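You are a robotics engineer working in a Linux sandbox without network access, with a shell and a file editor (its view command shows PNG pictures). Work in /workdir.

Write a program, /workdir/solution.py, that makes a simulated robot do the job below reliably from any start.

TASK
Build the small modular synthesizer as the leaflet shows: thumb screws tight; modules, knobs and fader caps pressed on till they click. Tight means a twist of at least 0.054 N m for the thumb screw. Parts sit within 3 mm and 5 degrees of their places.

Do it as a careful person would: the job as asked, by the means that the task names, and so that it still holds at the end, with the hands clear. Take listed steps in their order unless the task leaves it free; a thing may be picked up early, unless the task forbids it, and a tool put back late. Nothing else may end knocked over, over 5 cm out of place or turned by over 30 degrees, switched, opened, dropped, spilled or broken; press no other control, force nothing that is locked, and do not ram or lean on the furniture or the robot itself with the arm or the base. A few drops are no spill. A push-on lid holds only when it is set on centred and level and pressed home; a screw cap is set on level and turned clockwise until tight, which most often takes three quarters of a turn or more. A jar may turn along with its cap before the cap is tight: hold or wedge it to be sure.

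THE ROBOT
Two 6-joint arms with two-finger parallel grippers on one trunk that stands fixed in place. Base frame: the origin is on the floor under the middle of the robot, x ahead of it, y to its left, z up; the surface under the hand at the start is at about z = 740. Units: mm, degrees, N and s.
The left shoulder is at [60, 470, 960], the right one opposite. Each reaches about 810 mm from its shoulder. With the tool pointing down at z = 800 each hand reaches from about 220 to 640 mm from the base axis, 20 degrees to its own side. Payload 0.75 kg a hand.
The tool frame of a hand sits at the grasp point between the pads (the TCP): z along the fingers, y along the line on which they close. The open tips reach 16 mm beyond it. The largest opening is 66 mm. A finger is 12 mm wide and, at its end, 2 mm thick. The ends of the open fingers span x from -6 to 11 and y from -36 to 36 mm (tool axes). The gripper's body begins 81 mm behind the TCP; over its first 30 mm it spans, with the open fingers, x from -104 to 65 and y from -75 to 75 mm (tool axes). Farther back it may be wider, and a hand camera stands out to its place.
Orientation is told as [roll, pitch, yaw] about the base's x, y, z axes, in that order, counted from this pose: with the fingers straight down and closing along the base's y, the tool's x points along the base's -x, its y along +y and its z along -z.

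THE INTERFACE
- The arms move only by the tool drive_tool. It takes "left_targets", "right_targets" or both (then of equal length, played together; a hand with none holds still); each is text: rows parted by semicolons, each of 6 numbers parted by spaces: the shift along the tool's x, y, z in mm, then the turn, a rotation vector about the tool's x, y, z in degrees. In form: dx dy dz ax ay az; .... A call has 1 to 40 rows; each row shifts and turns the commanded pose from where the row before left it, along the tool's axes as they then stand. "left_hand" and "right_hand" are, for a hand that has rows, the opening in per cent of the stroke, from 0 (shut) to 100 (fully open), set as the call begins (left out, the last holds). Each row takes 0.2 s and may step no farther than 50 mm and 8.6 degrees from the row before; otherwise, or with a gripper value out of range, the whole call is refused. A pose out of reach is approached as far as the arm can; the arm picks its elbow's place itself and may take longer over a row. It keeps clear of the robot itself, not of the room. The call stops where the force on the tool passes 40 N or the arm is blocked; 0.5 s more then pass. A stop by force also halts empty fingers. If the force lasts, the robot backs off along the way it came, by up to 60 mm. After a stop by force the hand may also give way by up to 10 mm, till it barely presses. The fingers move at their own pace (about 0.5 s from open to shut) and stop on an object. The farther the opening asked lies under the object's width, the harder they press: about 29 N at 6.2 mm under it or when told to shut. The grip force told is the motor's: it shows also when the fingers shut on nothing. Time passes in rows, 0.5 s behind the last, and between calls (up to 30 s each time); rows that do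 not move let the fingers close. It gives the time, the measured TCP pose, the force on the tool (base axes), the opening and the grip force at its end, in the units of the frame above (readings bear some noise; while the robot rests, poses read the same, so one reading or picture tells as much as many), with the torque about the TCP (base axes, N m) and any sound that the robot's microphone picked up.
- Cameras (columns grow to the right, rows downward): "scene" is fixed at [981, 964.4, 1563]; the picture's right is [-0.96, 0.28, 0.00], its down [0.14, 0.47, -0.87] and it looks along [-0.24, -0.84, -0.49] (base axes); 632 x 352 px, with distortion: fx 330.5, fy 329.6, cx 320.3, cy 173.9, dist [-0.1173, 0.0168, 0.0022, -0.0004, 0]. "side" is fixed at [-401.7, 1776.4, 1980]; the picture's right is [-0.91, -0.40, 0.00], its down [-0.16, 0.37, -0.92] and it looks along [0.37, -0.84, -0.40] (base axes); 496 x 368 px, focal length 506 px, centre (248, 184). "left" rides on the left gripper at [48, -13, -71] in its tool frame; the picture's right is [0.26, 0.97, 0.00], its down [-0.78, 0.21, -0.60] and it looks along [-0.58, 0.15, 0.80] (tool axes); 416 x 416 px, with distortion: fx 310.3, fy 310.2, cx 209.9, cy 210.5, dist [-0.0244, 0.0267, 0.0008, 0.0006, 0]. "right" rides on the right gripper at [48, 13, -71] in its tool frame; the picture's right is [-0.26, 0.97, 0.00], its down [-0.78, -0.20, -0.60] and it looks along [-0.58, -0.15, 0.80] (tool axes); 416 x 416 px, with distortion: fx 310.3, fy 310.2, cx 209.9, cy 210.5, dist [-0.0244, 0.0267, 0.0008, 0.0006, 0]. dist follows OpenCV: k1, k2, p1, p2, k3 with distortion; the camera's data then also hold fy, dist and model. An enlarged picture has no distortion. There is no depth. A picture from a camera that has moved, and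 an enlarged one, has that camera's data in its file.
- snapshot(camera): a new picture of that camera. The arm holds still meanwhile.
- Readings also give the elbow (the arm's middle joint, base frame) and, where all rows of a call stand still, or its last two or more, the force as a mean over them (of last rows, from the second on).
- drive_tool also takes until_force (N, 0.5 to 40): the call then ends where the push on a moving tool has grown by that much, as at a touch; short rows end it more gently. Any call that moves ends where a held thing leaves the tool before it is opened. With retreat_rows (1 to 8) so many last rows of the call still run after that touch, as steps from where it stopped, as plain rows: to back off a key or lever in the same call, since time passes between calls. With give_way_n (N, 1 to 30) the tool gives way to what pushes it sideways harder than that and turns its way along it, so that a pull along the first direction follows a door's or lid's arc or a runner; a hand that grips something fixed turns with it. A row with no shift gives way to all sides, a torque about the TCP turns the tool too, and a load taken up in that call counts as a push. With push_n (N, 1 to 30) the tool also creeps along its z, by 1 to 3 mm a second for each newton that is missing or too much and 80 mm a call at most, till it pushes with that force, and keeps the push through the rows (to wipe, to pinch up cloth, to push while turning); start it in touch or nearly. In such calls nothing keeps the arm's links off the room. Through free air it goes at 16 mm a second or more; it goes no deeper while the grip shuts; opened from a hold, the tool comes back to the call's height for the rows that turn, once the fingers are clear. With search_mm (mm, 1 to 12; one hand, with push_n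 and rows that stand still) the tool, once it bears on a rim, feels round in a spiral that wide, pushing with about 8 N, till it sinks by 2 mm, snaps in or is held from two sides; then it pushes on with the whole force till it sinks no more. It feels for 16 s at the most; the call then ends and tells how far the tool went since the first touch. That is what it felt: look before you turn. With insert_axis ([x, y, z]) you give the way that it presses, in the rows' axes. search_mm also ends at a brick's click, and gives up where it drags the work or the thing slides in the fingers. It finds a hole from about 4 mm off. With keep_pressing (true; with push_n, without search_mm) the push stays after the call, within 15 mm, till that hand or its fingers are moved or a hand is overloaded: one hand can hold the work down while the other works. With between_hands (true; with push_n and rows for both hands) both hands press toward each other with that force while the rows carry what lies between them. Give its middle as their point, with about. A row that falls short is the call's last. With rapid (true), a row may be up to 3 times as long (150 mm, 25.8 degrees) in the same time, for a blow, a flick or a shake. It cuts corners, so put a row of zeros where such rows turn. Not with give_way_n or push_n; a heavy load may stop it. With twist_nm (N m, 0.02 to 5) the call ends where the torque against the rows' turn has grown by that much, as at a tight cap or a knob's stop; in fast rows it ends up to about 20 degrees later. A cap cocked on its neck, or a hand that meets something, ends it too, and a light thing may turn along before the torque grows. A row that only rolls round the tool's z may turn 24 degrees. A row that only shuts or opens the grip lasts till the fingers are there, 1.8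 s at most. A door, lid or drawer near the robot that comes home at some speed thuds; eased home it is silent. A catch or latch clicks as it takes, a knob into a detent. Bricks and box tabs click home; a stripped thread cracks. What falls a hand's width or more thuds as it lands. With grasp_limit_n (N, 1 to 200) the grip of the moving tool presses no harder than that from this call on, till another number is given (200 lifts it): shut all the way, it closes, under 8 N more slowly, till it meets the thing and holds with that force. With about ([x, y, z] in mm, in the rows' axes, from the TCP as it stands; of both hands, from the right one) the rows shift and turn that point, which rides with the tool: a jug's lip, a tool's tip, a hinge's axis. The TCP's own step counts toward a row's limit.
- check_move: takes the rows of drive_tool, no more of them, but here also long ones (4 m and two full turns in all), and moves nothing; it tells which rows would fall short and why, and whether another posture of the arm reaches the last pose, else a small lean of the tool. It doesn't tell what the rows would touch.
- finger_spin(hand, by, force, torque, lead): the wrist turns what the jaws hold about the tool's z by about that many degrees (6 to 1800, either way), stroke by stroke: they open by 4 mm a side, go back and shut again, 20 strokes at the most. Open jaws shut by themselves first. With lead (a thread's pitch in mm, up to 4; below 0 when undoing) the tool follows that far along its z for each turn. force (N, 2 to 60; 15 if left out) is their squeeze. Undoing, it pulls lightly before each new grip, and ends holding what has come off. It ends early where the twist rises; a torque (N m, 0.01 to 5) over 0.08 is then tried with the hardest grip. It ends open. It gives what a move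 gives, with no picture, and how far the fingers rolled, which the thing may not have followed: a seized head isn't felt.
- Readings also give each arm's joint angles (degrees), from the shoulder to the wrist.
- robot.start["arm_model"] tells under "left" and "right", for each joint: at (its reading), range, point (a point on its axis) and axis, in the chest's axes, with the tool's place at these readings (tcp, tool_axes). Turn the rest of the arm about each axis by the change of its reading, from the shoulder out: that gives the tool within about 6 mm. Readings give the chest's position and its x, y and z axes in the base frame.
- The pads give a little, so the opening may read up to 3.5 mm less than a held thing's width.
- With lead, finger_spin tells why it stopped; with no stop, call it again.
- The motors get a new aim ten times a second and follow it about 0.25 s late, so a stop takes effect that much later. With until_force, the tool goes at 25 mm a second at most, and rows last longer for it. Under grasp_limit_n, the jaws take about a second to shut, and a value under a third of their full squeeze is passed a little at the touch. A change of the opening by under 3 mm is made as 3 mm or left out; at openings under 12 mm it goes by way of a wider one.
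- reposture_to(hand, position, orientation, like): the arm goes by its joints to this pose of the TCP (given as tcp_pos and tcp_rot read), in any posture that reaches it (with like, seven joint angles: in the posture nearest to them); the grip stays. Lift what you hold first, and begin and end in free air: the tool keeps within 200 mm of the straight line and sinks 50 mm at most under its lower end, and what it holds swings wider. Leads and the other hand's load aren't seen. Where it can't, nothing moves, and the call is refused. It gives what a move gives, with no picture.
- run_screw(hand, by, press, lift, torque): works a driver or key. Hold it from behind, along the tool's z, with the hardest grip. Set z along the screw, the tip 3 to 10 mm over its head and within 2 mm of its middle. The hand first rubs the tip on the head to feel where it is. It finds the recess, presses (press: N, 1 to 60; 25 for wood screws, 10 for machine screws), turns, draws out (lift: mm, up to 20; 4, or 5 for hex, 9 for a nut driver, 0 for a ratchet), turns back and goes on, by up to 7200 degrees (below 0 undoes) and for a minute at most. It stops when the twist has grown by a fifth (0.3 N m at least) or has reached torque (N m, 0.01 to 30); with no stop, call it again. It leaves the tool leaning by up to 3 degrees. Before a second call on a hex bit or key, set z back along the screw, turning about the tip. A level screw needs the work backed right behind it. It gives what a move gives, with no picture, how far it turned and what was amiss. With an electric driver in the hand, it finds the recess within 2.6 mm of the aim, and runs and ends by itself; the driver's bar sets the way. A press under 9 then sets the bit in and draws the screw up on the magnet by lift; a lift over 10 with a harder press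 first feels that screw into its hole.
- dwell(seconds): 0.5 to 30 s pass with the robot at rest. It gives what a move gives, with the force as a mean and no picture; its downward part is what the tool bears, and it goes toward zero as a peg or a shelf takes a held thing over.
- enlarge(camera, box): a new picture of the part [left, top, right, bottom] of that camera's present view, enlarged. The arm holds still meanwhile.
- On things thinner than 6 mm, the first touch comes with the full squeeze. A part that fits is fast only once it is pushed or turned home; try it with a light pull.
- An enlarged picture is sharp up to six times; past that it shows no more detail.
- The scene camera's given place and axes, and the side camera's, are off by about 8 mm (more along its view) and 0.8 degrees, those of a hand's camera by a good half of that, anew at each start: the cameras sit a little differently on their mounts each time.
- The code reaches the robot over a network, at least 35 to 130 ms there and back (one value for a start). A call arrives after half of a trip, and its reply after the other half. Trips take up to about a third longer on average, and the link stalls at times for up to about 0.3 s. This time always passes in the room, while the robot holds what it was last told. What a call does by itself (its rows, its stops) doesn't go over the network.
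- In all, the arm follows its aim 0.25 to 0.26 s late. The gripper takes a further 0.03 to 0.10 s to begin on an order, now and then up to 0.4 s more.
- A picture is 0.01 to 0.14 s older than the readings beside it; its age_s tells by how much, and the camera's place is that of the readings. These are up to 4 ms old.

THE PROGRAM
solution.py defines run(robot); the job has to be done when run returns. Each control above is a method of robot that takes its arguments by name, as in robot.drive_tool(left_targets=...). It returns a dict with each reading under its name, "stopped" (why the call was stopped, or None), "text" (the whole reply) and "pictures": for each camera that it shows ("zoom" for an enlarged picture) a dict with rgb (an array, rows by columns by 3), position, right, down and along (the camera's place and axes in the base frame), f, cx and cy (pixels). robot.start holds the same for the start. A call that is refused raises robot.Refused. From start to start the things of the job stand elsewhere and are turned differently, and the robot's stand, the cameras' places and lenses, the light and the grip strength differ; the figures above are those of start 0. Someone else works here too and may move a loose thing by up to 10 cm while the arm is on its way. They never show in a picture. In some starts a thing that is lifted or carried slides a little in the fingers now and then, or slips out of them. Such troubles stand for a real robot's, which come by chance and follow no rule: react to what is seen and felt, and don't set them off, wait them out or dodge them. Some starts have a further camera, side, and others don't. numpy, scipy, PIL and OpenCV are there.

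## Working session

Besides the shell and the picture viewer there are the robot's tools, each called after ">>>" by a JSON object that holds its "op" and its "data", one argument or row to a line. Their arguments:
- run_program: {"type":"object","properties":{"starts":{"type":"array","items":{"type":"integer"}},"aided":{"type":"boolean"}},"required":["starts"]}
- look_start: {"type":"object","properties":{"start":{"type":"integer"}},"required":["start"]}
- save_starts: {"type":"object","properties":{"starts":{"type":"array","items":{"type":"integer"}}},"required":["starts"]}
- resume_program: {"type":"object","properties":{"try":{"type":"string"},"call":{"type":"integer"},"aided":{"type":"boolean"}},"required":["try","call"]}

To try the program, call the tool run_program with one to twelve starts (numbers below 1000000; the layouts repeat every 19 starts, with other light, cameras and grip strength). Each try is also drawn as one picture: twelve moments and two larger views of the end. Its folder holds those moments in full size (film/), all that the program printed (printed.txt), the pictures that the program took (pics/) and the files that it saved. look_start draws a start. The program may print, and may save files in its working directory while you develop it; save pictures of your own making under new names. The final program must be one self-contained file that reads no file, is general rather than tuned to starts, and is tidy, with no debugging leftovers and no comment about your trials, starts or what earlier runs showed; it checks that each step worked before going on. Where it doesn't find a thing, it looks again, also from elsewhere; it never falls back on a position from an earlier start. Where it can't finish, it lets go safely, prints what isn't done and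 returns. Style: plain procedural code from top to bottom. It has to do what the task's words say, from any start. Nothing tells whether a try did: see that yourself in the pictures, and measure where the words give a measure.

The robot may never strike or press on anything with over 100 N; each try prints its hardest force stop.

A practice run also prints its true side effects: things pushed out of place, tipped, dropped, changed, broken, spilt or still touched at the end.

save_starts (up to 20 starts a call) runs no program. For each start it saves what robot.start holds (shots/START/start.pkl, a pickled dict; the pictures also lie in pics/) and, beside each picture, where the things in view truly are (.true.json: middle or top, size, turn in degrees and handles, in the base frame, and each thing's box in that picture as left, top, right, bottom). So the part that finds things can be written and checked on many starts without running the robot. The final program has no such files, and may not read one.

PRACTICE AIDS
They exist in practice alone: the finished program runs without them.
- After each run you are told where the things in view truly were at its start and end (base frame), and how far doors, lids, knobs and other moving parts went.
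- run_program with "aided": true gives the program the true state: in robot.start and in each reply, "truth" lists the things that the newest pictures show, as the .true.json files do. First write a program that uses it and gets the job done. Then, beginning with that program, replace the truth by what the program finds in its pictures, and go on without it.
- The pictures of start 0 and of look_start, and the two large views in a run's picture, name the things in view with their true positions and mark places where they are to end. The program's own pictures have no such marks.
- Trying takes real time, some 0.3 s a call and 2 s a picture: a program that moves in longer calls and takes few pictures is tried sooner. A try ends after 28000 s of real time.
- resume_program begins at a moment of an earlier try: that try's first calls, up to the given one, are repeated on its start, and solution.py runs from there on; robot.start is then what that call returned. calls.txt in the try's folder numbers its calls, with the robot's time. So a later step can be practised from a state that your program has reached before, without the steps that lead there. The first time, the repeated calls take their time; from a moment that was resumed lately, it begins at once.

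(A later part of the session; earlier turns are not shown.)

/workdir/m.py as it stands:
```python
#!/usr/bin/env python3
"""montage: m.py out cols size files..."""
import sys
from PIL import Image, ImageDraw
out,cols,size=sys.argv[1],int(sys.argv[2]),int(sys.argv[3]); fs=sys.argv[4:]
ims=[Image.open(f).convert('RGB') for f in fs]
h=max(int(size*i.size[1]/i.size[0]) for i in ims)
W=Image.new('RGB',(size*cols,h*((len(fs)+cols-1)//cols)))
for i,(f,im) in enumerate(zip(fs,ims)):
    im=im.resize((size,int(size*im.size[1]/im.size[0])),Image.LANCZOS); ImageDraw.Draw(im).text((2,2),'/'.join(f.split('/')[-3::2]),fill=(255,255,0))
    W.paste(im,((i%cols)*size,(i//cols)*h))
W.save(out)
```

>>> {"op": "run_program", "data": {
  "starts": [238,239,240,241,242,243,244,246,247,248,264,267]
}}

```text
start 238: the program ran to its end; ended at 2386 s after 1850 calls; force stops 0; side effects: none; picture: runs/056_start238/film.png
truly, at the start (base frame, mm): small synthesizer case middle [420.0, 124.0, 762.0], turned -91.0 degrees; walnut cheek middle [488.0, -155.0, 772.0], turned 0.0 degrees; walnut cheek middle [624.0, -80.0, 763.0], turned 0.0 degrees; oscillator module middle [378.0, 468.0, 773.0], turned -6.0 degrees; filter module middle [510.0, 453.0, 773.0], turned -6.0 degrees; envelope module middle [644.0, 466.0, 759.0], turned 111.0 degrees; mixer module middle [309.0, 475.0, 773.0], turned -6.0 degrees; output module middle [447.0, 460.0, 773.0], turned -6.0 degrees; thumb screw middle [425.0, -83.0, 763.0], turned -90.0 degrees; thumb screw middle [425.0, -119.0, 763.0], turned -90.0 degrees; thumb screw middle [457.0, -119.0, 756.0], turned 55.0 degrees; thumb screw middle [425.0, -191.0, 763.0], turned -90.0 degrees; thumb screw middle [444.0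, -226.0, 756.0], turned -123.0 degrees; red topped knob middle [290.0, -118.0, 757.0], turned 95.0 degrees; red topped knob middle [370.0, -180.0, 757.0], turned -90.0 degrees; blue topped knob middle [299.0, -227.0, 757.0], turned -178.0 degrees
truly, at the end (base frame, mm): small synthesizer case middle [415.0, 132.0, 762.0], turned -92.0 degrees; walnut cheek middle [411.0, -8.0, 771.0], turned 88.0 degrees; walnut cheek middle [419.0, 272.0, 771.0], turned 88.0 degrees; oscillator module middle [418.0, 230.0, 783.0], turned -92.0 degrees; filter module middle [416.0, 176.0, 783.0], turned -92.0 degrees; envelope module middle [415.0, 127.0, 783.0], turned -92.0 degrees; mixer module middle [413.0, 79.0, 783.0], turned -92.0 degrees; output module middle [412.0, 30.0, 783.0], turned -92.0 degrees; thumb screw middle [359.0, 178.0, 788.0], turned -13.0 degrees; thumb screw middle [356.0, 80.0, 788.0], turned -55.0 degrees; thumb screw middle [358.0, 129.0, 788.0], turned 141.0 degrees; thumb screw middle [355.0, 31.0, 788.0], turned -128.0 degrees; red topped knob middle [438.0, 229.0, 797.0], turned 172.0 degrees; red topped knob middle [404.0, 230.0, 797.0], turned -82.0 degrees; blue topped knob middle [402.0, 177.0, 797.0], turned 136.0 degrees; blue topped knob middle [436.0, 175.0, 797.0], turned 9.0 degrees
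Mishap: the screw couldn't be grasped where it lay
Mishap: the screw couldn't be grasped where it lay
Mishap: the screw couldn't be grasped where it lay
The synthesizer is built.

start 239: the program ran to its end; ended at 2414 s after 1831 calls; force stops 1, the hardest at 49 N; side effects: none; picture: runs/056_start239/film.png
truly, at the start (base frame, mm): small synthesizer case middle [460.0, 87.0, 762.0], turned -94.0 degrees; walnut cheek middle [438.0, -205.0, 772.0], turned 0.0 degrees; walnut cheek middle [560.0, -196.0, 748.0], turned -1.0 degrees; oscillator module middle [329.0, 360.0, 773.0], turned 0.0 degrees; filter module middle [462.0, 360.0, 773.0], turned 0.0 degrees; envelope module middle [526.0, 360.0, 773.0], turned 0.0 degrees; mixer module middle [260.0, 360.0, 773.0], turned 0.0 degrees; output module middle [398.0, 360.0, 773.0], turned 0.0 degrees; thumb screw middle [375.0, -133.0, 763.0], turned -90.0 degrees; thumb screw middle [404.0, -165.0, 756.0], turned -73.0 degrees; thumb screw middle [344.0, -247.0, 756.0], turned 115.0 degrees; thumb screw middle [403.0, -127.0, 756.0], turned 103.0 degrees; thumb screw middle [375.0, -277.0, 763.0], turned -90.0 degrees; red topped knob middle [251.0, -193.0, 757.0], turned 19.0 degrees; red topped knob middle [320.0, -230.0, 757.0], turned -90.0 degrees; blue topped knob middle [516.0, -318.0, 748.0], turned -180.0 degrees
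truly, at the end (base frame, mm): small synthesizer case middle [454.0, 89.0, 762.0], turned -95.0 degrees; walnut cheek middle [444.0, -51.0, 771.0], turned -95.0 degrees; walnut cheek middle [466.0, 228.0, 771.0], turned -95.0 degrees; oscillator module middle [462.0, 186.0, 783.0], turned -95.0 degrees; filter module middle [458.0, 132.0, 783.0], turned -94.0 degrees; envelope module middle [454.0, 84.0, 783.0], turned -94.0 degrees; mixer module middle [450.0, 35.0, 783.0], turned -94.0 degrees; output module middle [446.0, -14.0, 783.0], turned -95.0 degrees; thumb screw middle [405.0, 190.0, 788.0], turned 33.0 degrees; thumb screw middle [397.0, 88.0, 788.0], turned -161.0 degrees; thumb screw middle [389.0, -9.0, 788.0], turned 111.0 degrees; thumb screw middle [393.0, 39.0, 788.0], turned -72.0 degrees; thumb screw middle [401.0, 137.0, 788.0], turned -164.0 degrees; red topped knob middle [482.0, 184.0, 797.0], turned -60.0 degrees; red topped knob middle [448.0, 187.0, 797.0], turned 6.0 degrees; blue topped knob middle [444.0, 133.0, 797.0], turned -164.0 degrees
Mishap: stopped in row 3 (right hand): the force on the tool passed its limit at 49 N (the readings are from after the stop); the commanded pose is now the measured one
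The synthesizer is built.

start 240: the program ran to its end; ended at 2201 s after 1704 calls; force stops 0; side effects: none; picture: runs/056_start240/film.png
truly, at the start (base frame, mm): small synthesizer case middle [450.0, 23.0, 762.0], turned -82.0 degrees; walnut cheek middle [438.0, -255.0, 772.0], turned 0.0 degrees; walnut cheek middle [591.0, -272.0, 763.0], turned -152.0 degrees; oscillator module middle [333.0, 362.0, 773.0], turned -8.0 degrees; filter module middle [465.0, 343.0, 773.0], turned -8.0 degrees; envelope module middle [528.0, 334.0, 773.0], turned -8.0 degrees; mixer module middle [265.0, 372.0, 773.0], turned -8.0 degrees; output module middle [402.0, 352.0, 773.0], turned -8.0 degrees; thumb screw middle [397.0, -190.0, 756.0], turned 176.0 degrees; thumb screw middle [397.0, -254.0, 756.0], turned 168.0 degrees; thumb screw middle [408.0, -340.0, 756.0], turned -101.0 degrees; thumb screw middle [375.0, -291.0, 763.0], turned -90.0 degrees; thumb screw middle [375.0, -327.0, 763.0], turned -90.0 degrees; red topped knob middle [285.0, -231.0, 757.0], turned 120.0 degrees; red topped knob middle [345.0, -280.0, 757.0], turned -178.0 degrees; blue topped knob middle [320.0, -180.0, 757.0], turned -90.0 degrees
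truly, at the end (base frame, mm): small synthesizer case middle [445.0, 22.0, 762.0], turned -82.0 degrees; walnut cheek middle [465.0, -118.0, 771.0], turned 98.0 degrees; walnut cheek middle [426.0, 161.0, 771.0], turned -82.0 degrees; oscillator module middle [432.0, 118.0, 783.0], turned -82.0 degrees; filter module middle [439.0, 65.0, 783.0], turned -82.0 degrees; envelope module middle [446.0, 17.0, 783.0], turned -82.0 degrees; mixer module middle [453.0, -32.0, 783.0], turned -82.0 degrees; output module middle [459.0, -80.0, 783.0], turned -82.0 degrees; thumb screw middle [390.0, 9.0, 788.0], turned -161.0 degrees; thumb screw middle [396.0, -40.0, 788.0], turned 150.0 degrees; thumb screw middle [403.0, -88.0, 788.0], turned 15.0 degrees; thumb screw middle [383.0, 57.0, 788.0], turned -150.0 degrees; red topped knob middle [452.0, 121.0, 797.0], turned 44.0 degrees; red topped knob middle [418.0, 116.0, 797.0], turned -102.0 degrees; blue topped knob middle [425.0, 63.0, 797.0], turned -91.0 degrees; blue topped knob middle [459.0, 68.0, 797.0], turned -128.0 degrees
The synthesizer is built.

start 241: the program ran to its end; ended at 2905 s after 2093 calls; force stops 0; side effects: none; picture: runs/056_start241/film.png
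truly, at the start (base frame, mm): small synthesizer case middle [419.0, -81.0, 762.0], turned -90.0 degrees; walnut cheek middle [488.0, -355.0, 772.0], turned 0.0 degrees; walnut cheek middle [635.0, -302.0, 763.0], turned -178.0 degrees; oscillator module middle [376.0, 241.0, 773.0], turned 9.0 degrees; filter module middle [507.0, 262.0, 773.0], turned 9.0 degrees; envelope module middle [630.0, 339.0, 759.0], turned -142.0 degrees; mixer module middle [308.0, 230.0, 773.0], turned 9.0 degrees; output module middle [444.0, 252.0, 773.0], turned 9.0 degrees; thumb screw middle [455.0, -363.0, 755.0], turned 80.0 degrees; thumb screw middle [454.0, -285.0, 755.0], turned 68.0 degrees; thumb screw middle [404.0, -360.0, 755.0], turned -168.0 degrees; thumb screw middle [425.0, -391.0, 763.0], turned -90.0 degrees; thumb screw middle [406.0, -430.0, 756.0], turned -8.0 degrees; red topped knob middle [315.0, -330.0, 757.0], turned -90.0 degrees; red topped knob middle [370.0, -380.0, 757.0], turned -90.0 degrees; blue topped knob middle [365.0, -482.0, 748.0], turned 166.0 degrees
truly, at the end (base frame, mm): small synthesizer case middle [419.0, -83.0, 762.0], turned -88.0 degrees; walnut cheek middle [424.0, -223.0, 771.0], turned -88.0 degrees; walnut cheek middle [414.0, 57.0, 771.0], turned 92.0 degrees; oscillator module middle [415.0, 15.0, 783.0], turned -87.0 degrees; filter module middle [417.0, -39.0, 783.0], turned -88.0 degrees; envelope module middle [419.0, -88.0, 783.0], turned -87.0 degrees; mixer module middle [421.0, -137.0, 783.0], turned -88.0 degrees; output module middle [422.0, -185.0, 783.0], turned -88.0 degrees; thumb screw middle [362.0, -90.0, 788.0], turned -65.0 degrees; thumb screw middle [360.0, -41.0, 788.0], turned -108.0 degrees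; thumb screw middle [365.0, -188.0, 788.0], turned -30.0 degrees; thumb screw middle [358.0, 12.0, 788.0], turned 0.0 degrees; thumb screw middle [364.0, -139.0, 788.0], turned -128.0 degrees; red topped knob middle [435.0, 16.0, 797.0], turned 143.0 degrees; red topped knob middle [401.0, 14.0, 797.0], turned -97.0 degrees; blue topped knob middle [403.0, -40.0, 797.0], turned -81.0 degrees
Mishap: the screw doesn't go into the rack
Mishap: the screw couldn't be grasped where it lay
Mishap: the screw couldn't be grasped where it lay
Mishap: the blue knob couldn't be grasped where it lay
The synthesizer is built.

start 242: the program ran to its end; ended at 2257 s after 1632 calls; force stops 0; side effects: none; picture: runs/056_start242/film.png
truly, at the start (base frame, mm): small synthesizer case middle [399.0, -8.0, 762.0], turned -116.0 degrees; walnut cheek middle [438.0, -305.0, 772.0], turned 0.0 degrees; walnut cheek middle [556.0, -353.0, 769.0], turned -128.0 degrees; oscillator module middle [327.0, 267.0, 773.0], turned 6.0 degrees; filter module middle [459.0, 281.0, 773.0], turned 6.0 degrees; envelope module middle [597.0, 353.0, 759.0], turned 147.0 degrees; mixer module middle [258.0, 259.0, 773.0], turned 6.0 degrees; output module middle [395.0, 274.0, 773.0], turned 6.0 degrees; thumb screw middle [404.0, -271.0, 755.0], turned -110.0 degrees; thumb screw middle [375.0, -269.0, 763.0], turned -90.0 degrees; thumb screw middle [403.0, -223.0, 755.0], turned -19.0 degrees; thumb screw middle [346.0, -237.0, 755.0], turned -102.0 degrees; thumb screw middle [375.0, -377.0, 763.0], turned -90.0 degrees; red topped knob middle [320.0, -330.0, 757.0], turned -90.0 degrees; blue topped knob middle [320.0, -230.0, 757.0], turned -90.0 degrees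; yellow topped knob middle [320.0, -380.0, 757.0], turned -90.0 degrees
truly, at the end (base frame, mm): small synthesizer case middle [398.0, -10.0, 762.0], turned -114.0 degrees; walnut cheek middle [341.0, -138.0, 771.0], turned 66.0 degrees; walnut cheek middle [455.0, 118.0, 771.0], turned 66.0 degrees; oscillator module middle [437.0, 79.0, 783.0], turned -114.0 degrees; filter module middle [415.0, 30.0, 783.0], turned -113.0 degrees; envelope module middle [396.0, -14.0, 783.0], turned -114.0 degrees; mixer module middle [376.0, -59.0, 783.0], turned -114.0 degrees; output module middle [356.0, -104.0, 783.0], turned -113.0 degrees; thumb screw middle [304.0, -81.0, 788.0], turned 119.0 degrees; thumb screw middle [385.0, 102.0, 788.0], turned 178.0 degrees; thumb screw middle [344.0, 9.0, 788.0], turned 1.0 degrees; thumb screw middle [324.0, -36.0, 788.0], turned 2.0 degrees; thumb screw middle [363.0, 53.0, 788.0], turned -49.0 degrees; red topped knob middle [455.0, 71.0, 796.0], turned 76.0 degrees; red topped knob middle [424.0, 85.0, 796.0], turned 109.0 degrees; blue topped knob middle [403.0, 36.0, 797.0], turned 42.0 degrees
The synthesizer is built.

start 243: the program ran to its end; ended at 2316 s after 1710 calls; force stops 0; side effects: none; picture: runs/056_start243/film.png
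truly, at the start (base frame, mm): small synthesizer case middle [542.0, -68.0, 762.0], turned -103.0 degrees; walnut cheek middle [538.0, -355.0, 772.0], turned 0.0 degrees; walnut cheek middle [668.0, -433.0, 763.0], turned -149.0 degrees; oscillator module middle [430.0, 187.0, 773.0], turned -2.0 degrees; filter module middle [563.0, 183.0, 773.0], turned -2.0 degrees; envelope module middle [627.0, 181.0, 773.0], turned -2.0 degrees; mixer module middle [361.0, 189.0, 773.0], turned -2.0 degrees; output module middle [499.0, 185.0, 773.0], turned -2.0 degrees; thumb screw middle [475.0, -283.0, 763.0], turned -90.0 degrees; thumb screw middle [475.0, -319.0, 763.0], turned -90.0 degrees; thumb screw middle [501.0, -309.0, 756.0], turned -157.0 degrees; thumb screw middle [503.0, -397.0, 756.0], turned -159.0 degrees; thumb screw middle [502.0, -348.0, 756.0], turned 24.0 degrees; red topped knob middle [365.0, -330.0, 757.0], turned -90.0 degrees; red topped knob middle [438.0, -370.0, 757.0], turned -41.0 degrees; blue topped knob middle [365.0, -430.0, 757.0], turned -90.0 degrees
truly, at the end (base frame, mm): small synthesizer case middle [539.0, -66.0, 762.0], turned -103.0 degrees; walnut cheek middle [508.0, -203.0, 771.0], turned -103.0 degrees; walnut cheek middle [570.0, 71.0, 771.0], turned 77.0 degrees; oscillator module middle [560.0, 29.0, 783.0], turned -102.0 degrees; filter module middle [548.0, -24.0, 783.0], turned -102.0 degrees; envelope module middle [538.0, -71.0, 783.0], turned -103.0 degrees; mixer module middle [527.0, -119.0, 783.0], turned -103.0 degrees; output module middle [516.0, -167.0, 783.0], turned -103.0 degrees; thumb screw middle [505.0, 41.0, 788.0], turned 143.0 degrees; thumb screw middle [493.0, -11.0, 788.0], turned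 -67.0 degrees; thumb screw middle [482.0, -59.0, 788.0], turned -118.0 degrees; thumb screw middle [460.0, -154.0, 788.0], turned -171.0 degrees; thumb screw middle [471.0, -106.0, 788.0], turned -142.0 degrees; red topped knob middle [580.0, 24.0, 797.0], turned -134.0 degrees; red topped knob middle [547.0, 32.0, 797.0], turned 144.0 degrees; blue topped knob middle [535.0, -21.0, 797.0], turned -3.0 degrees
Mishap: the grasp of the screw failed
The synthesizer is built.

start 244: the program ran to its end; ended at 2183 s after 1720 calls; force stops 0; side effects: none; picture: runs/056_start244/film.png
truly, at the start (base frame, mm): small synthesizer case middle [498.0, -10.0, 762.0], turned -97.0 degrees; walnut cheek middle [488.0, -305.0, 772.0], turned 0.0 degrees; walnut cheek middle [652.0, -310.0, 763.0], turned -162.0 degrees; oscillator module middle [384.0, 270.0, 773.0], turned 4.0 degrees; filter module middle [516.0, 279.0, 773.0], turned 4.0 degrees; envelope module middle [580.0, 284.0, 773.0], turned 4.0 degrees; mixer module middle [315.0, 265.0, 773.0], turned 4.0 degrees; output module middle [453.0, 275.0, 773.0], turned 4.0 degrees; thumb screw middle [425.0, -269.0, 763.0], turned -90.0 degrees; thumb screw middle [459.0, -344.0, 756.0], turned -70.0 degrees; thumb screw middle [425.0, -341.0, 763.0], turned -90.0 degrees; thumb screw middle [450.0, -387.0, 756.0], turned 129.0 degrees; knob board middle [430.0, -305.0, 750.0], turned -90.0 degrees; module holder middle [450.0, 275.0, 757.0], turned 4.0 degrees; yellow plug middle [721.0, -466.0, 751.0], turned 0.0 degrees; yellow patch lead middle [741.0, -360.0, 748.0]
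truly, at the end (base frame, mm): small synthesizer case middle [492.0, -9.0, 762.0], turned -97.0 degrees; walnut cheek middle [476.0, -148.0, 771.0], turned -97.0 degrees; walnut cheek middle [509.0, 130.0, 771.0], turned -97.0 degrees; oscillator module middle [504.0, 88.0, 783.0], turned -97.0 degrees; filter module middle [498.0, 34.0, 783.0], turned -97.0 degrees; envelope module middle [492.0, -14.0, 783.0], turned -96.0 degrees; mixer module middle [486.0, -62.0, 783.0], turned -96.0 degrees; output module middle [480.0, -111.0, 783.0], turned -96.0 degrees; thumb screw middle [435.0, -7.0, 788.0], turned -29.0 degrees; thumb screw middle [429.0, -56.0, 788.0], turned 75.0 degrees; thumb screw middle [441.0, 41.0, 788.0], turned 137.0 degrees; red topped knob middle [524.0, 86.0, 797.0], turned 152.0 degrees; red topped knob middle [490.0, 90.0, 797.0], turned -164.0 degrees; blue topped knob middle [484.0, 36.0, 797.0], turned -159.0 degrees; blue topped knob middle [517.0, 32.0, 797.0], turned 13.0 degrees; yellow topped knob middle [512.0, -16.0, 797.0], turned 138.0 degrees
The synthesizer is built.

start 246: the program ran to its end; ended at 2242 s after 1745 calls; force stops 0; side effects: none; picture: runs/056_start246/film.png
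truly, at the start (base frame, mm): small synthesizer case middle [468.0, 84.0, 762.0], turned -71.0 degrees; walnut cheek middle [488.0, -205.0, 772.0], turned 0.0 degrees; walnut cheek middle [548.0, -272.0, 772.0], turned -179.0 degrees; oscillator module middle [389.0, 340.0, 773.0], turned 0.0 degrees; filter module middle [522.0, 339.0, 773.0], turned 0.0 degrees; envelope module middle [648.0, 358.0, 764.0], turned 90.0 degrees; mixer module middle [320.0, 340.0, 773.0], turned 0.0 degrees; output module middle [458.0, 339.0, 773.0], turned 0.0 degrees; thumb screw middle [425.0, -133.0, 763.0], turned -90.0 degrees; thumb screw middle [456.0, -125.0, 755.0], turned -46.0 degrees; thumb screw middle [425.0, -205.0, 763.0], turned -90.0 degrees; thumb screw middle [425.0, -241.0, 763.0], turned -90.0 degrees; thumb screw middle [425.0, -277.0, 763.0], turned -90.0 degrees; red topped knob middle [315.0, -180.0, 757.0], turned -90.0 degrees; red topped knob middle [392.0, -207.0, 757.0], turned -83.0 degrees; blue topped knob middle [324.0, -322.0, 748.0], turned 3.0 degrees
truly, at the end (base frame, mm): small synthesizer case middle [465.0, 84.0, 762.0], turned -71.0 degrees; walnut cheek middle [511.0, -48.0, 771.0], turned -71.0 degrees; walnut cheek middle [420.0, 217.0, 771.0], turned -71.0 degrees; oscillator module middle [434.0, 176.0, 783.0], turned -71.0 degrees; filter module middle [451.0, 126.0, 783.0], turned -71.0 degrees; envelope module middle [467.0, 79.0, 783.0], turned -71.0 degrees; mixer module middle [483.0, 33.0, 783.0], turned -71.0 degrees; output module middle [499.0, -13.0, 783.0], turned -71.0 degrees; thumb screw middle [380.0, 158.0, 788.0], turned -101.0 degrees; thumb screw middle [445.0, -31.0, 788.0], turned -89.0 degrees;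 thumb screw middle [397.0, 107.0, 788.0], turned -77.0 degrees; thumb screw middle [413.0, 61.0, 788.0], turned -47.0 degrees; thumb screw middle [429.0, 15.0, 788.0], turned 85.0 degrees; red topped knob middle [453.0, 183.0, 797.0], turned 127.0 degrees; red topped knob middle [420.0, 172.0, 797.0], turned -77.0 degrees; blue topped knob middle [438.0, 121.0, 797.0], turned 57.0 degrees
Mishap: the grasp of the red knob failed
The synthesizer is built.

start 247: the program ran to its end; ended at 2439 s after 1897 calls; force stops 0; side effects: none; picture: runs/056_start247/film.png
truly, at the start (base frame, mm): small synthesizer case middle [456.0, 41.0, 762.0], turned -92.0 degrees; walnut cheek middle [438.0, -255.0, 772.0], turned 0.0 degrees; walnut cheek middle [498.0, -255.0, 772.0], turned 0.0 degrees; oscillator module middle [329.0, 330.0, 773.0], turned 0.0 degrees; filter module middle [462.0, 330.0, 773.0], turned 0.0 degrees; envelope module middle [526.0, 330.0, 773.0], turned 0.0 degrees; mixer module middle [260.0, 330.0, 773.0], turned 0.0 degrees; output module middle [398.0, 330.0, 773.0], turned 0.0 degrees; thumb screw middle [408.0, -211.0, 755.0], turned 62.0 degrees; thumb screw middle [352.0, -325.0, 755.0], turned 138.0 degrees; thumb screw middle [375.0, -255.0, 763.0], turned -90.0 degrees; thumb screw middle [375.0, -291.0, 763.0], turned -90.0 degrees; thumb screw middle [406.0, -294.0, 755.0], turned 37.0 degrees; red topped knob middle [320.0, -280.0, 757.0], turned -90.0 degrees; blue topped knob middle [339.0, -368.0, 748.0], turned 80.0 degrees; blue topped knob middle [320.0, -180.0, 757.0], turned -90.0 degrees
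truly, at the end (base frame, mm): small synthesizer case middle [451.0, 38.0, 762.0], turned -92.0 degrees; walnut cheek middle [446.0, -103.0, 771.0], turned -92.0 degrees; walnut cheek middle [458.0, 178.0, 771.0], turned 88.0 degrees; oscillator module middle [456.0, 135.0, 783.0], turned -92.0 degrees; filter module middle [453.0, 81.0, 783.0], turned -93.0 degrees; envelope module middle [451.0, 33.0, 783.0], turned -92.0 degrees; mixer module middle [449.0, -16.0, 783.0], turned -92.0 degrees; output module middle [447.0, -65.0, 783.0], turned -93.0 degrees; thumb screw middle [390.0, -62.0, 788.0], turned 80.0 degrees; thumb screw middle [392.0, -14.0, 788.0], turned 95.0 degrees; thumb screw middle [399.0, 138.0, 788.0], turned -87.0 degrees; thumb screw middle [396.0, 84.0, 788.0], turned 29.0 degrees; thumb screw middle [394.0, 35.0, 788.0], turned 81.0 degrees; red topped knob middle [476.0, 134.0, 797.0], turned 173.0 degrees; red topped knob middle [442.0, 136.0, 797.0], turned 23.0 degrees; blue topped knob middle [439.0, 82.0, 797.0], turned 65.0 degrees
Mishap: the yellow module isn't on its seat
Mishap: the white module isn't fast
Mishap: the grasp of the screw failed
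Mishap: the screw couldn't be grasped where it lay
The synthesizer is built.

start 248: the program ran to its end; ended at 2227 s after 1689 calls; force stops 0; side effects: none; picture: runs/056_start248/film.png
truly, at the start (base frame, mm): small synthesizer case middle [474.0, 35.0, 762.0], turned -78.0 degrees; walnut cheek middle [538.0, -255.0, 772.0], turned 0.0 degrees; walnut cheek middle [694.0, -315.0, 763.0], turned -9.0 degrees; oscillator module middle [429.0, 310.0, 773.0], turned 0.0 degrees; filter module middle [562.0, 310.0, 773.0], turned 0.0 degrees; envelope module middle [626.0, 310.0, 773.0], turned 0.0 degrees; mixer module middle [360.0, 310.0, 773.0], turned 0.0 degrees; output module middle [498.0, 310.0, 773.0], turned 0.0 degrees; thumb screw middle [511.0, -299.0, 756.0], turned 99.0 degrees; thumb screw middle [475.0, -219.0, 763.0], turned -90.0 degrees; thumb screw middle [475.0, -255.0, 763.0], turned -90.0 degrees; thumb screw middle [475.0, -291.0, 763.0], turned -90.0 degrees; thumb screw middle [509.0, -201.0, 756.0], turned -77.0 degrees; red topped knob middle [365.0, -230.0, 757.0], turned -90.0 degrees; red topped knob middle [443.0, -271.0, 757.0], turned -56.0 degrees; blue topped knob middle [589.0, -368.0, 748.0], turned 15.0 degrees
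truly, at the end (base frame, mm): small synthesizer case middle [466.0, 36.0, 762.0], turned -78.0 degrees; walnut cheek middle [496.0, -101.0, 771.0], turned 102.0 degrees; walnut cheek middle [436.0, 173.0, 771.0], turned 102.0 degrees; oscillator module middle [445.0, 132.0, 783.0], turned -79.0 degrees; filter module middle [456.0, 79.0, 783.0], turned -78.0 degrees; envelope module middle [467.0, 31.0, 783.0], turned -77.0 degrees; mixer module middle [477.0, -16.0, 783.0], turned -78.0 degrees; output module middle [488.0, -64.0, 783.0], turned -78.0 degrees; thumb screw middle [432.0, -76.0, 788.0], turned -5.0 degrees; thumb screw middle [389.0, 120.0, 788.0], turned -116.0 degrees; thumb screw middle [401.0, 67.0, 788.0], turned -101.0 degrees; thumb screw middle [411.0, 19.0, 788.0], turned -157.0 degrees; thumb screw middle [422.0, -28.0, 788.0], turned 169.0 degrees; red topped knob middle [465.0, 136.0, 797.0], turned -86.0 degrees; red topped knob middle [431.0, 129.0, 797.0], turned 63.0 degrees; blue topped knob middle [443.0, 76.0, 797.0], turned 3.0 degrees
Mishap: the green module isn't on its seat
The synthesizer is built.

start 264: the program ran to its end; ended at 2370 s after 1824 calls; force stops 0; side effects: none; picture: runs/056_start264/film.png
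truly, at the start (base frame, mm): small synthesizer case middle [420.0, -11.0, 762.0], turned -97.0 degrees; walnut cheek middle [438.0, -305.0, 772.0], turned 0.0 degrees; walnut cheek middle [571.0, -286.0, 748.0], turned -9.0 degrees; oscillator module middle [329.0, 279.0, 773.0], turned 15.0 degrees; filter module middle [457.0, 314.0, 773.0], turned 15.0 degrees; envelope module middle [519.0, 330.0, 773.0], turned 15.0 degrees; mixer module middle [262.0, 261.0, 773.0], turned 15.0 degrees; output module middle [395.0, 297.0, 773.0], turned 15.0 degrees; thumb screw middle [353.0, -222.0, 755.0], turned 35.0 degrees; thumb screw middle [403.0, -383.0, 755.0], turned 61.0 degrees; thumb screw middle [398.0, -300.0, 755.0], turned 42.0 degrees; thumb screw middle [348.0, -361.0, 755.0], turned 149.0 degrees; thumb screw middle [400.0, -243.0, 755.0], turned 136.0 degrees; red topped knob middle [316.0, -318.0, 757.0], turned -8.0 degrees; blue topped knob middle [262.0, -273.0, 757.0], turned -117.0 degrees; blue topped knob middle [320.0, -230.0, 757.0], turned -90.0 degrees
truly, at the end (base frame, mm): small synthesizer case middle [420.0, -15.0, 762.0], turned -95.0 degrees; walnut cheek middle [409.0, -155.0, 771.0], turned 85.0 degrees; walnut cheek middle [432.0, 124.0, 771.0], turned -95.0 degrees; oscillator module middle [428.0, 82.0, 783.0], turned -94.0 degrees; filter module middle [424.0, 28.0, 783.0], turned -95.0 degrees; envelope module middle [420.0, -20.0, 783.0], turned -95.0 degrees; mixer module middle [416.0, -69.0, 783.0], turned -94.0 degrees; output module middle [412.0, -118.0, 783.0], turned -94.0 degrees; thumb screw middle [371.0, 86.0, 788.0], turned 93.0 degrees; thumb screw middle [355.0, -113.0, 788.0], turned -103.0 degrees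; thumb screw middle [363.0, -16.0, 788.0], turned -43.0 degrees; thumb screw middle [359.0, -65.0, 788.0], turned 49.0 degrees; thumb screw middle [367.0, 33.0, 788.0], turned 63.0 degrees; red topped knob middle [414.0, 83.0, 797.0], turned 139.0 degrees; red topped knob middle [448.0, 80.0, 797.0], turned -58.0 degrees; blue topped knob middle [410.0, 29.0, 797.0], turned -133.0 degrees
The synthesizer is built.

start 267: the program ran to its end; ended at 2362 s after 1770 calls; force stops 0; side effects: none; picture: runs/056_start267/film.png
truly, at the start (base frame, mm): small synthesizer case middle [474.0, 35.0, 762.0], turned -78.0 degrees; walnut cheek middle [538.0, -255.0, 772.0], turned 0.0 degrees; walnut cheek middle [694.0, -315.0, 763.0], turned -9.0 degrees; oscillator module middle [429.0, 310.0, 773.0], turned 0.0 degrees; filter module middle [562.0, 310.0, 773.0], turned 0.0 degrees; envelope module middle [626.0, 310.0, 773.0], turned 0.0 degrees; mixer module middle [360.0, 310.0, 773.0], turned 0.0 degrees; output module middle [498.0, 310.0, 773.0], turned 0.0 degrees; thumb screw middle [511.0, -299.0, 756.0], turned 99.0 degrees; thumb screw middle [475.0, -219.0, 763.0], turned -90.0 degrees; thumb screw middle [475.0, -255.0, 763.0], turned -90.0 degrees; thumb screw middle [475.0, -291.0, 763.0], turned -90.0 degrees; thumb screw middle [509.0, -201.0, 756.0], turned -77.0 degrees; red topped knob middle [365.0, -230.0, 757.0], turned -90.0 degrees; red topped knob middle [443.0, -271.0, 757.0], turned -56.0 degrees; blue topped knob middle [589.0, -368.0, 748.0], turned 15.0 degrees
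truly, at the end (base frame, mm): small synthesizer case middle [471.0, 34.0, 762.0], turned -78.0 degrees; walnut cheek middle [501.0, -103.0, 771.0], turned 102.0 degrees; walnut cheek middle [441.0, 171.0, 771.0], turned -78.0 degrees; oscillator module middle [450.0, 129.0, 783.0], turned -78.0 degrees; filter module middle [461.0, 77.0, 783.0], turned -78.0 degrees; envelope module middle [472.0, 29.0, 783.0], turned -78.0 degrees; mixer module middle [482.0, -19.0, 783.0], turned -77.0 degrees; output module middle [493.0, -66.0, 783.0], turned -77.0 degrees; thumb screw middle [394.0, 117.0, 788.0], turned -90.0 degrees; thumb screw middle [405.0, 64.0, 788.0], turned -77.0 degrees; thumb screw middle [416.0, 17.0, 788.0], turned -111.0 degrees; thumb screw middle [426.0, -31.0, 788.0], turned 50.0 degrees; red topped knob middle [469.0, 133.0, 797.0], turned 3.0 degrees; red topped knob middle [436.0, 126.0, 797.0], turned 61.0 degrees; blue topped knob middle [447.0, 74.0, 797.0], turned -6.0 degrees; blue topped knob middle [481.0, 81.0, 797.0], turned -45.0 degrees
Mishap: the screw doesn't go into the rack
The synthesizer is built.
```

```bash
cd /workdir; cmp solution.py final_056.py && echo same; L=""; for d in runs/056_start*; do L="$L $(ls $d/pics/*.png | sort -V | tail -1)"; done; python3 m.py /tmp/a.png 4 450 $L; grep -nE "open\(|# dev|log\(|pickle|truth" solution.py | head
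```

```text
same
507:    scene, seen = scene_of(known_things(), view), np.log(view.rgb + 12)
512:    tints, tint = (colours_at(seen, pixels) - np.log(PAINT_RGB[paint] + 12))[lit], np.zeros(3)
519:        expected = np.minimum(np.log(np.add(rgb, 12)) + tint, np.log(267))
578:             & (norm(np.log(colours[1] / colours[0]), axis=1) > 0.3))
592:    change = np.log(edges.beyond / edges.behind)
642:    plainness = np.minimum(norm(np.log(edges.beyond / edges.behind), axis=1), 1)
1045:        grey = np.log(view.rgb.mean(-1) + 25)
1316:            light = np.log(colours_at(view.rgb, pixels).mean(-1) + 12).min(1)
1433:        scene, light = scene_of(known_things(), view), np.log(cv2.blur(view.rgb.mean(-1), (3, 3)) + 12)
1456:            change = np.subtract(*(colours_at(np.log(cv2.blur(view.rgb, (3, 3)) + 12), side) for side in pixels))
```

View /tmp/a.png

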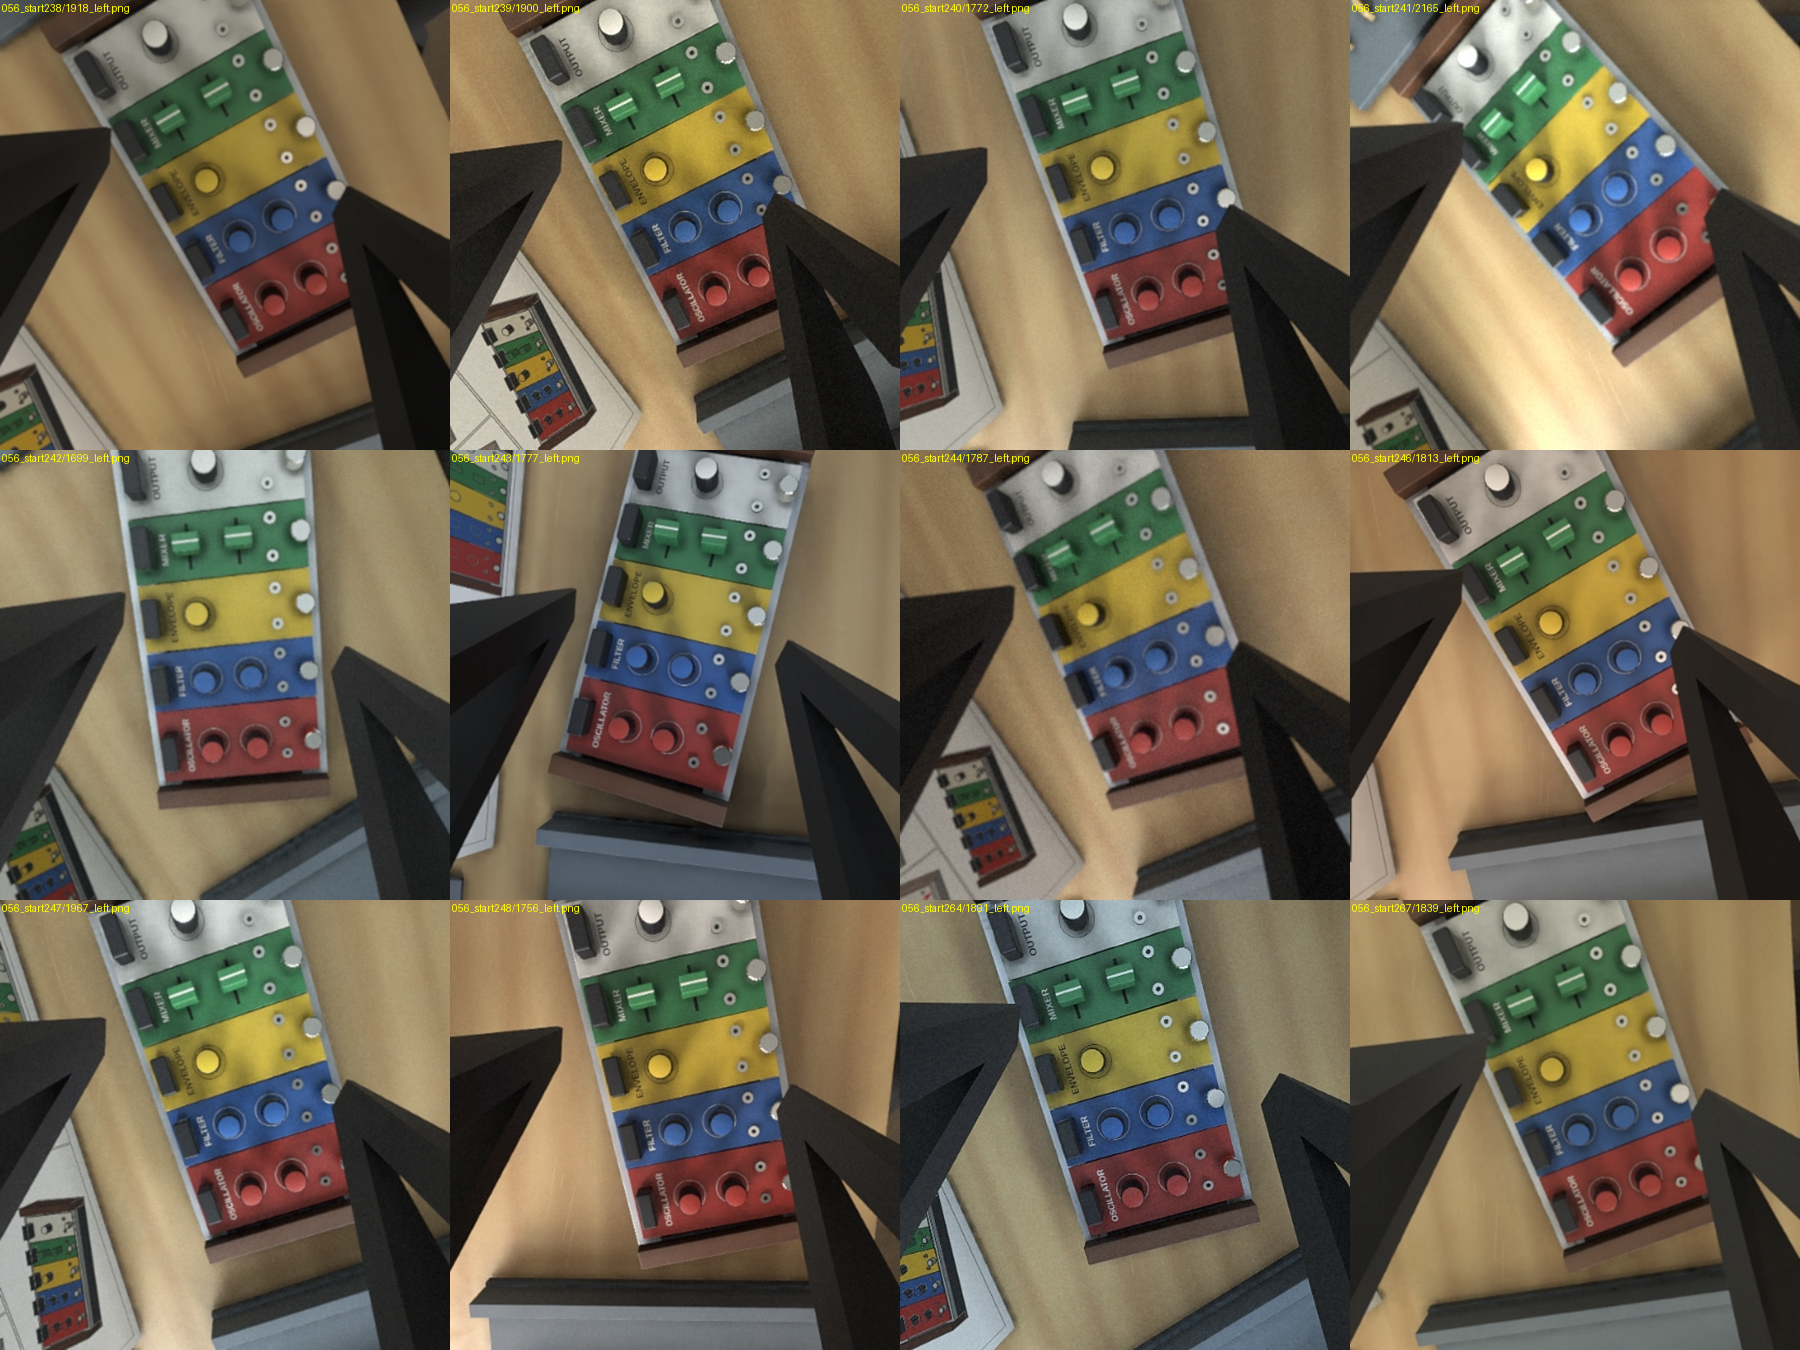

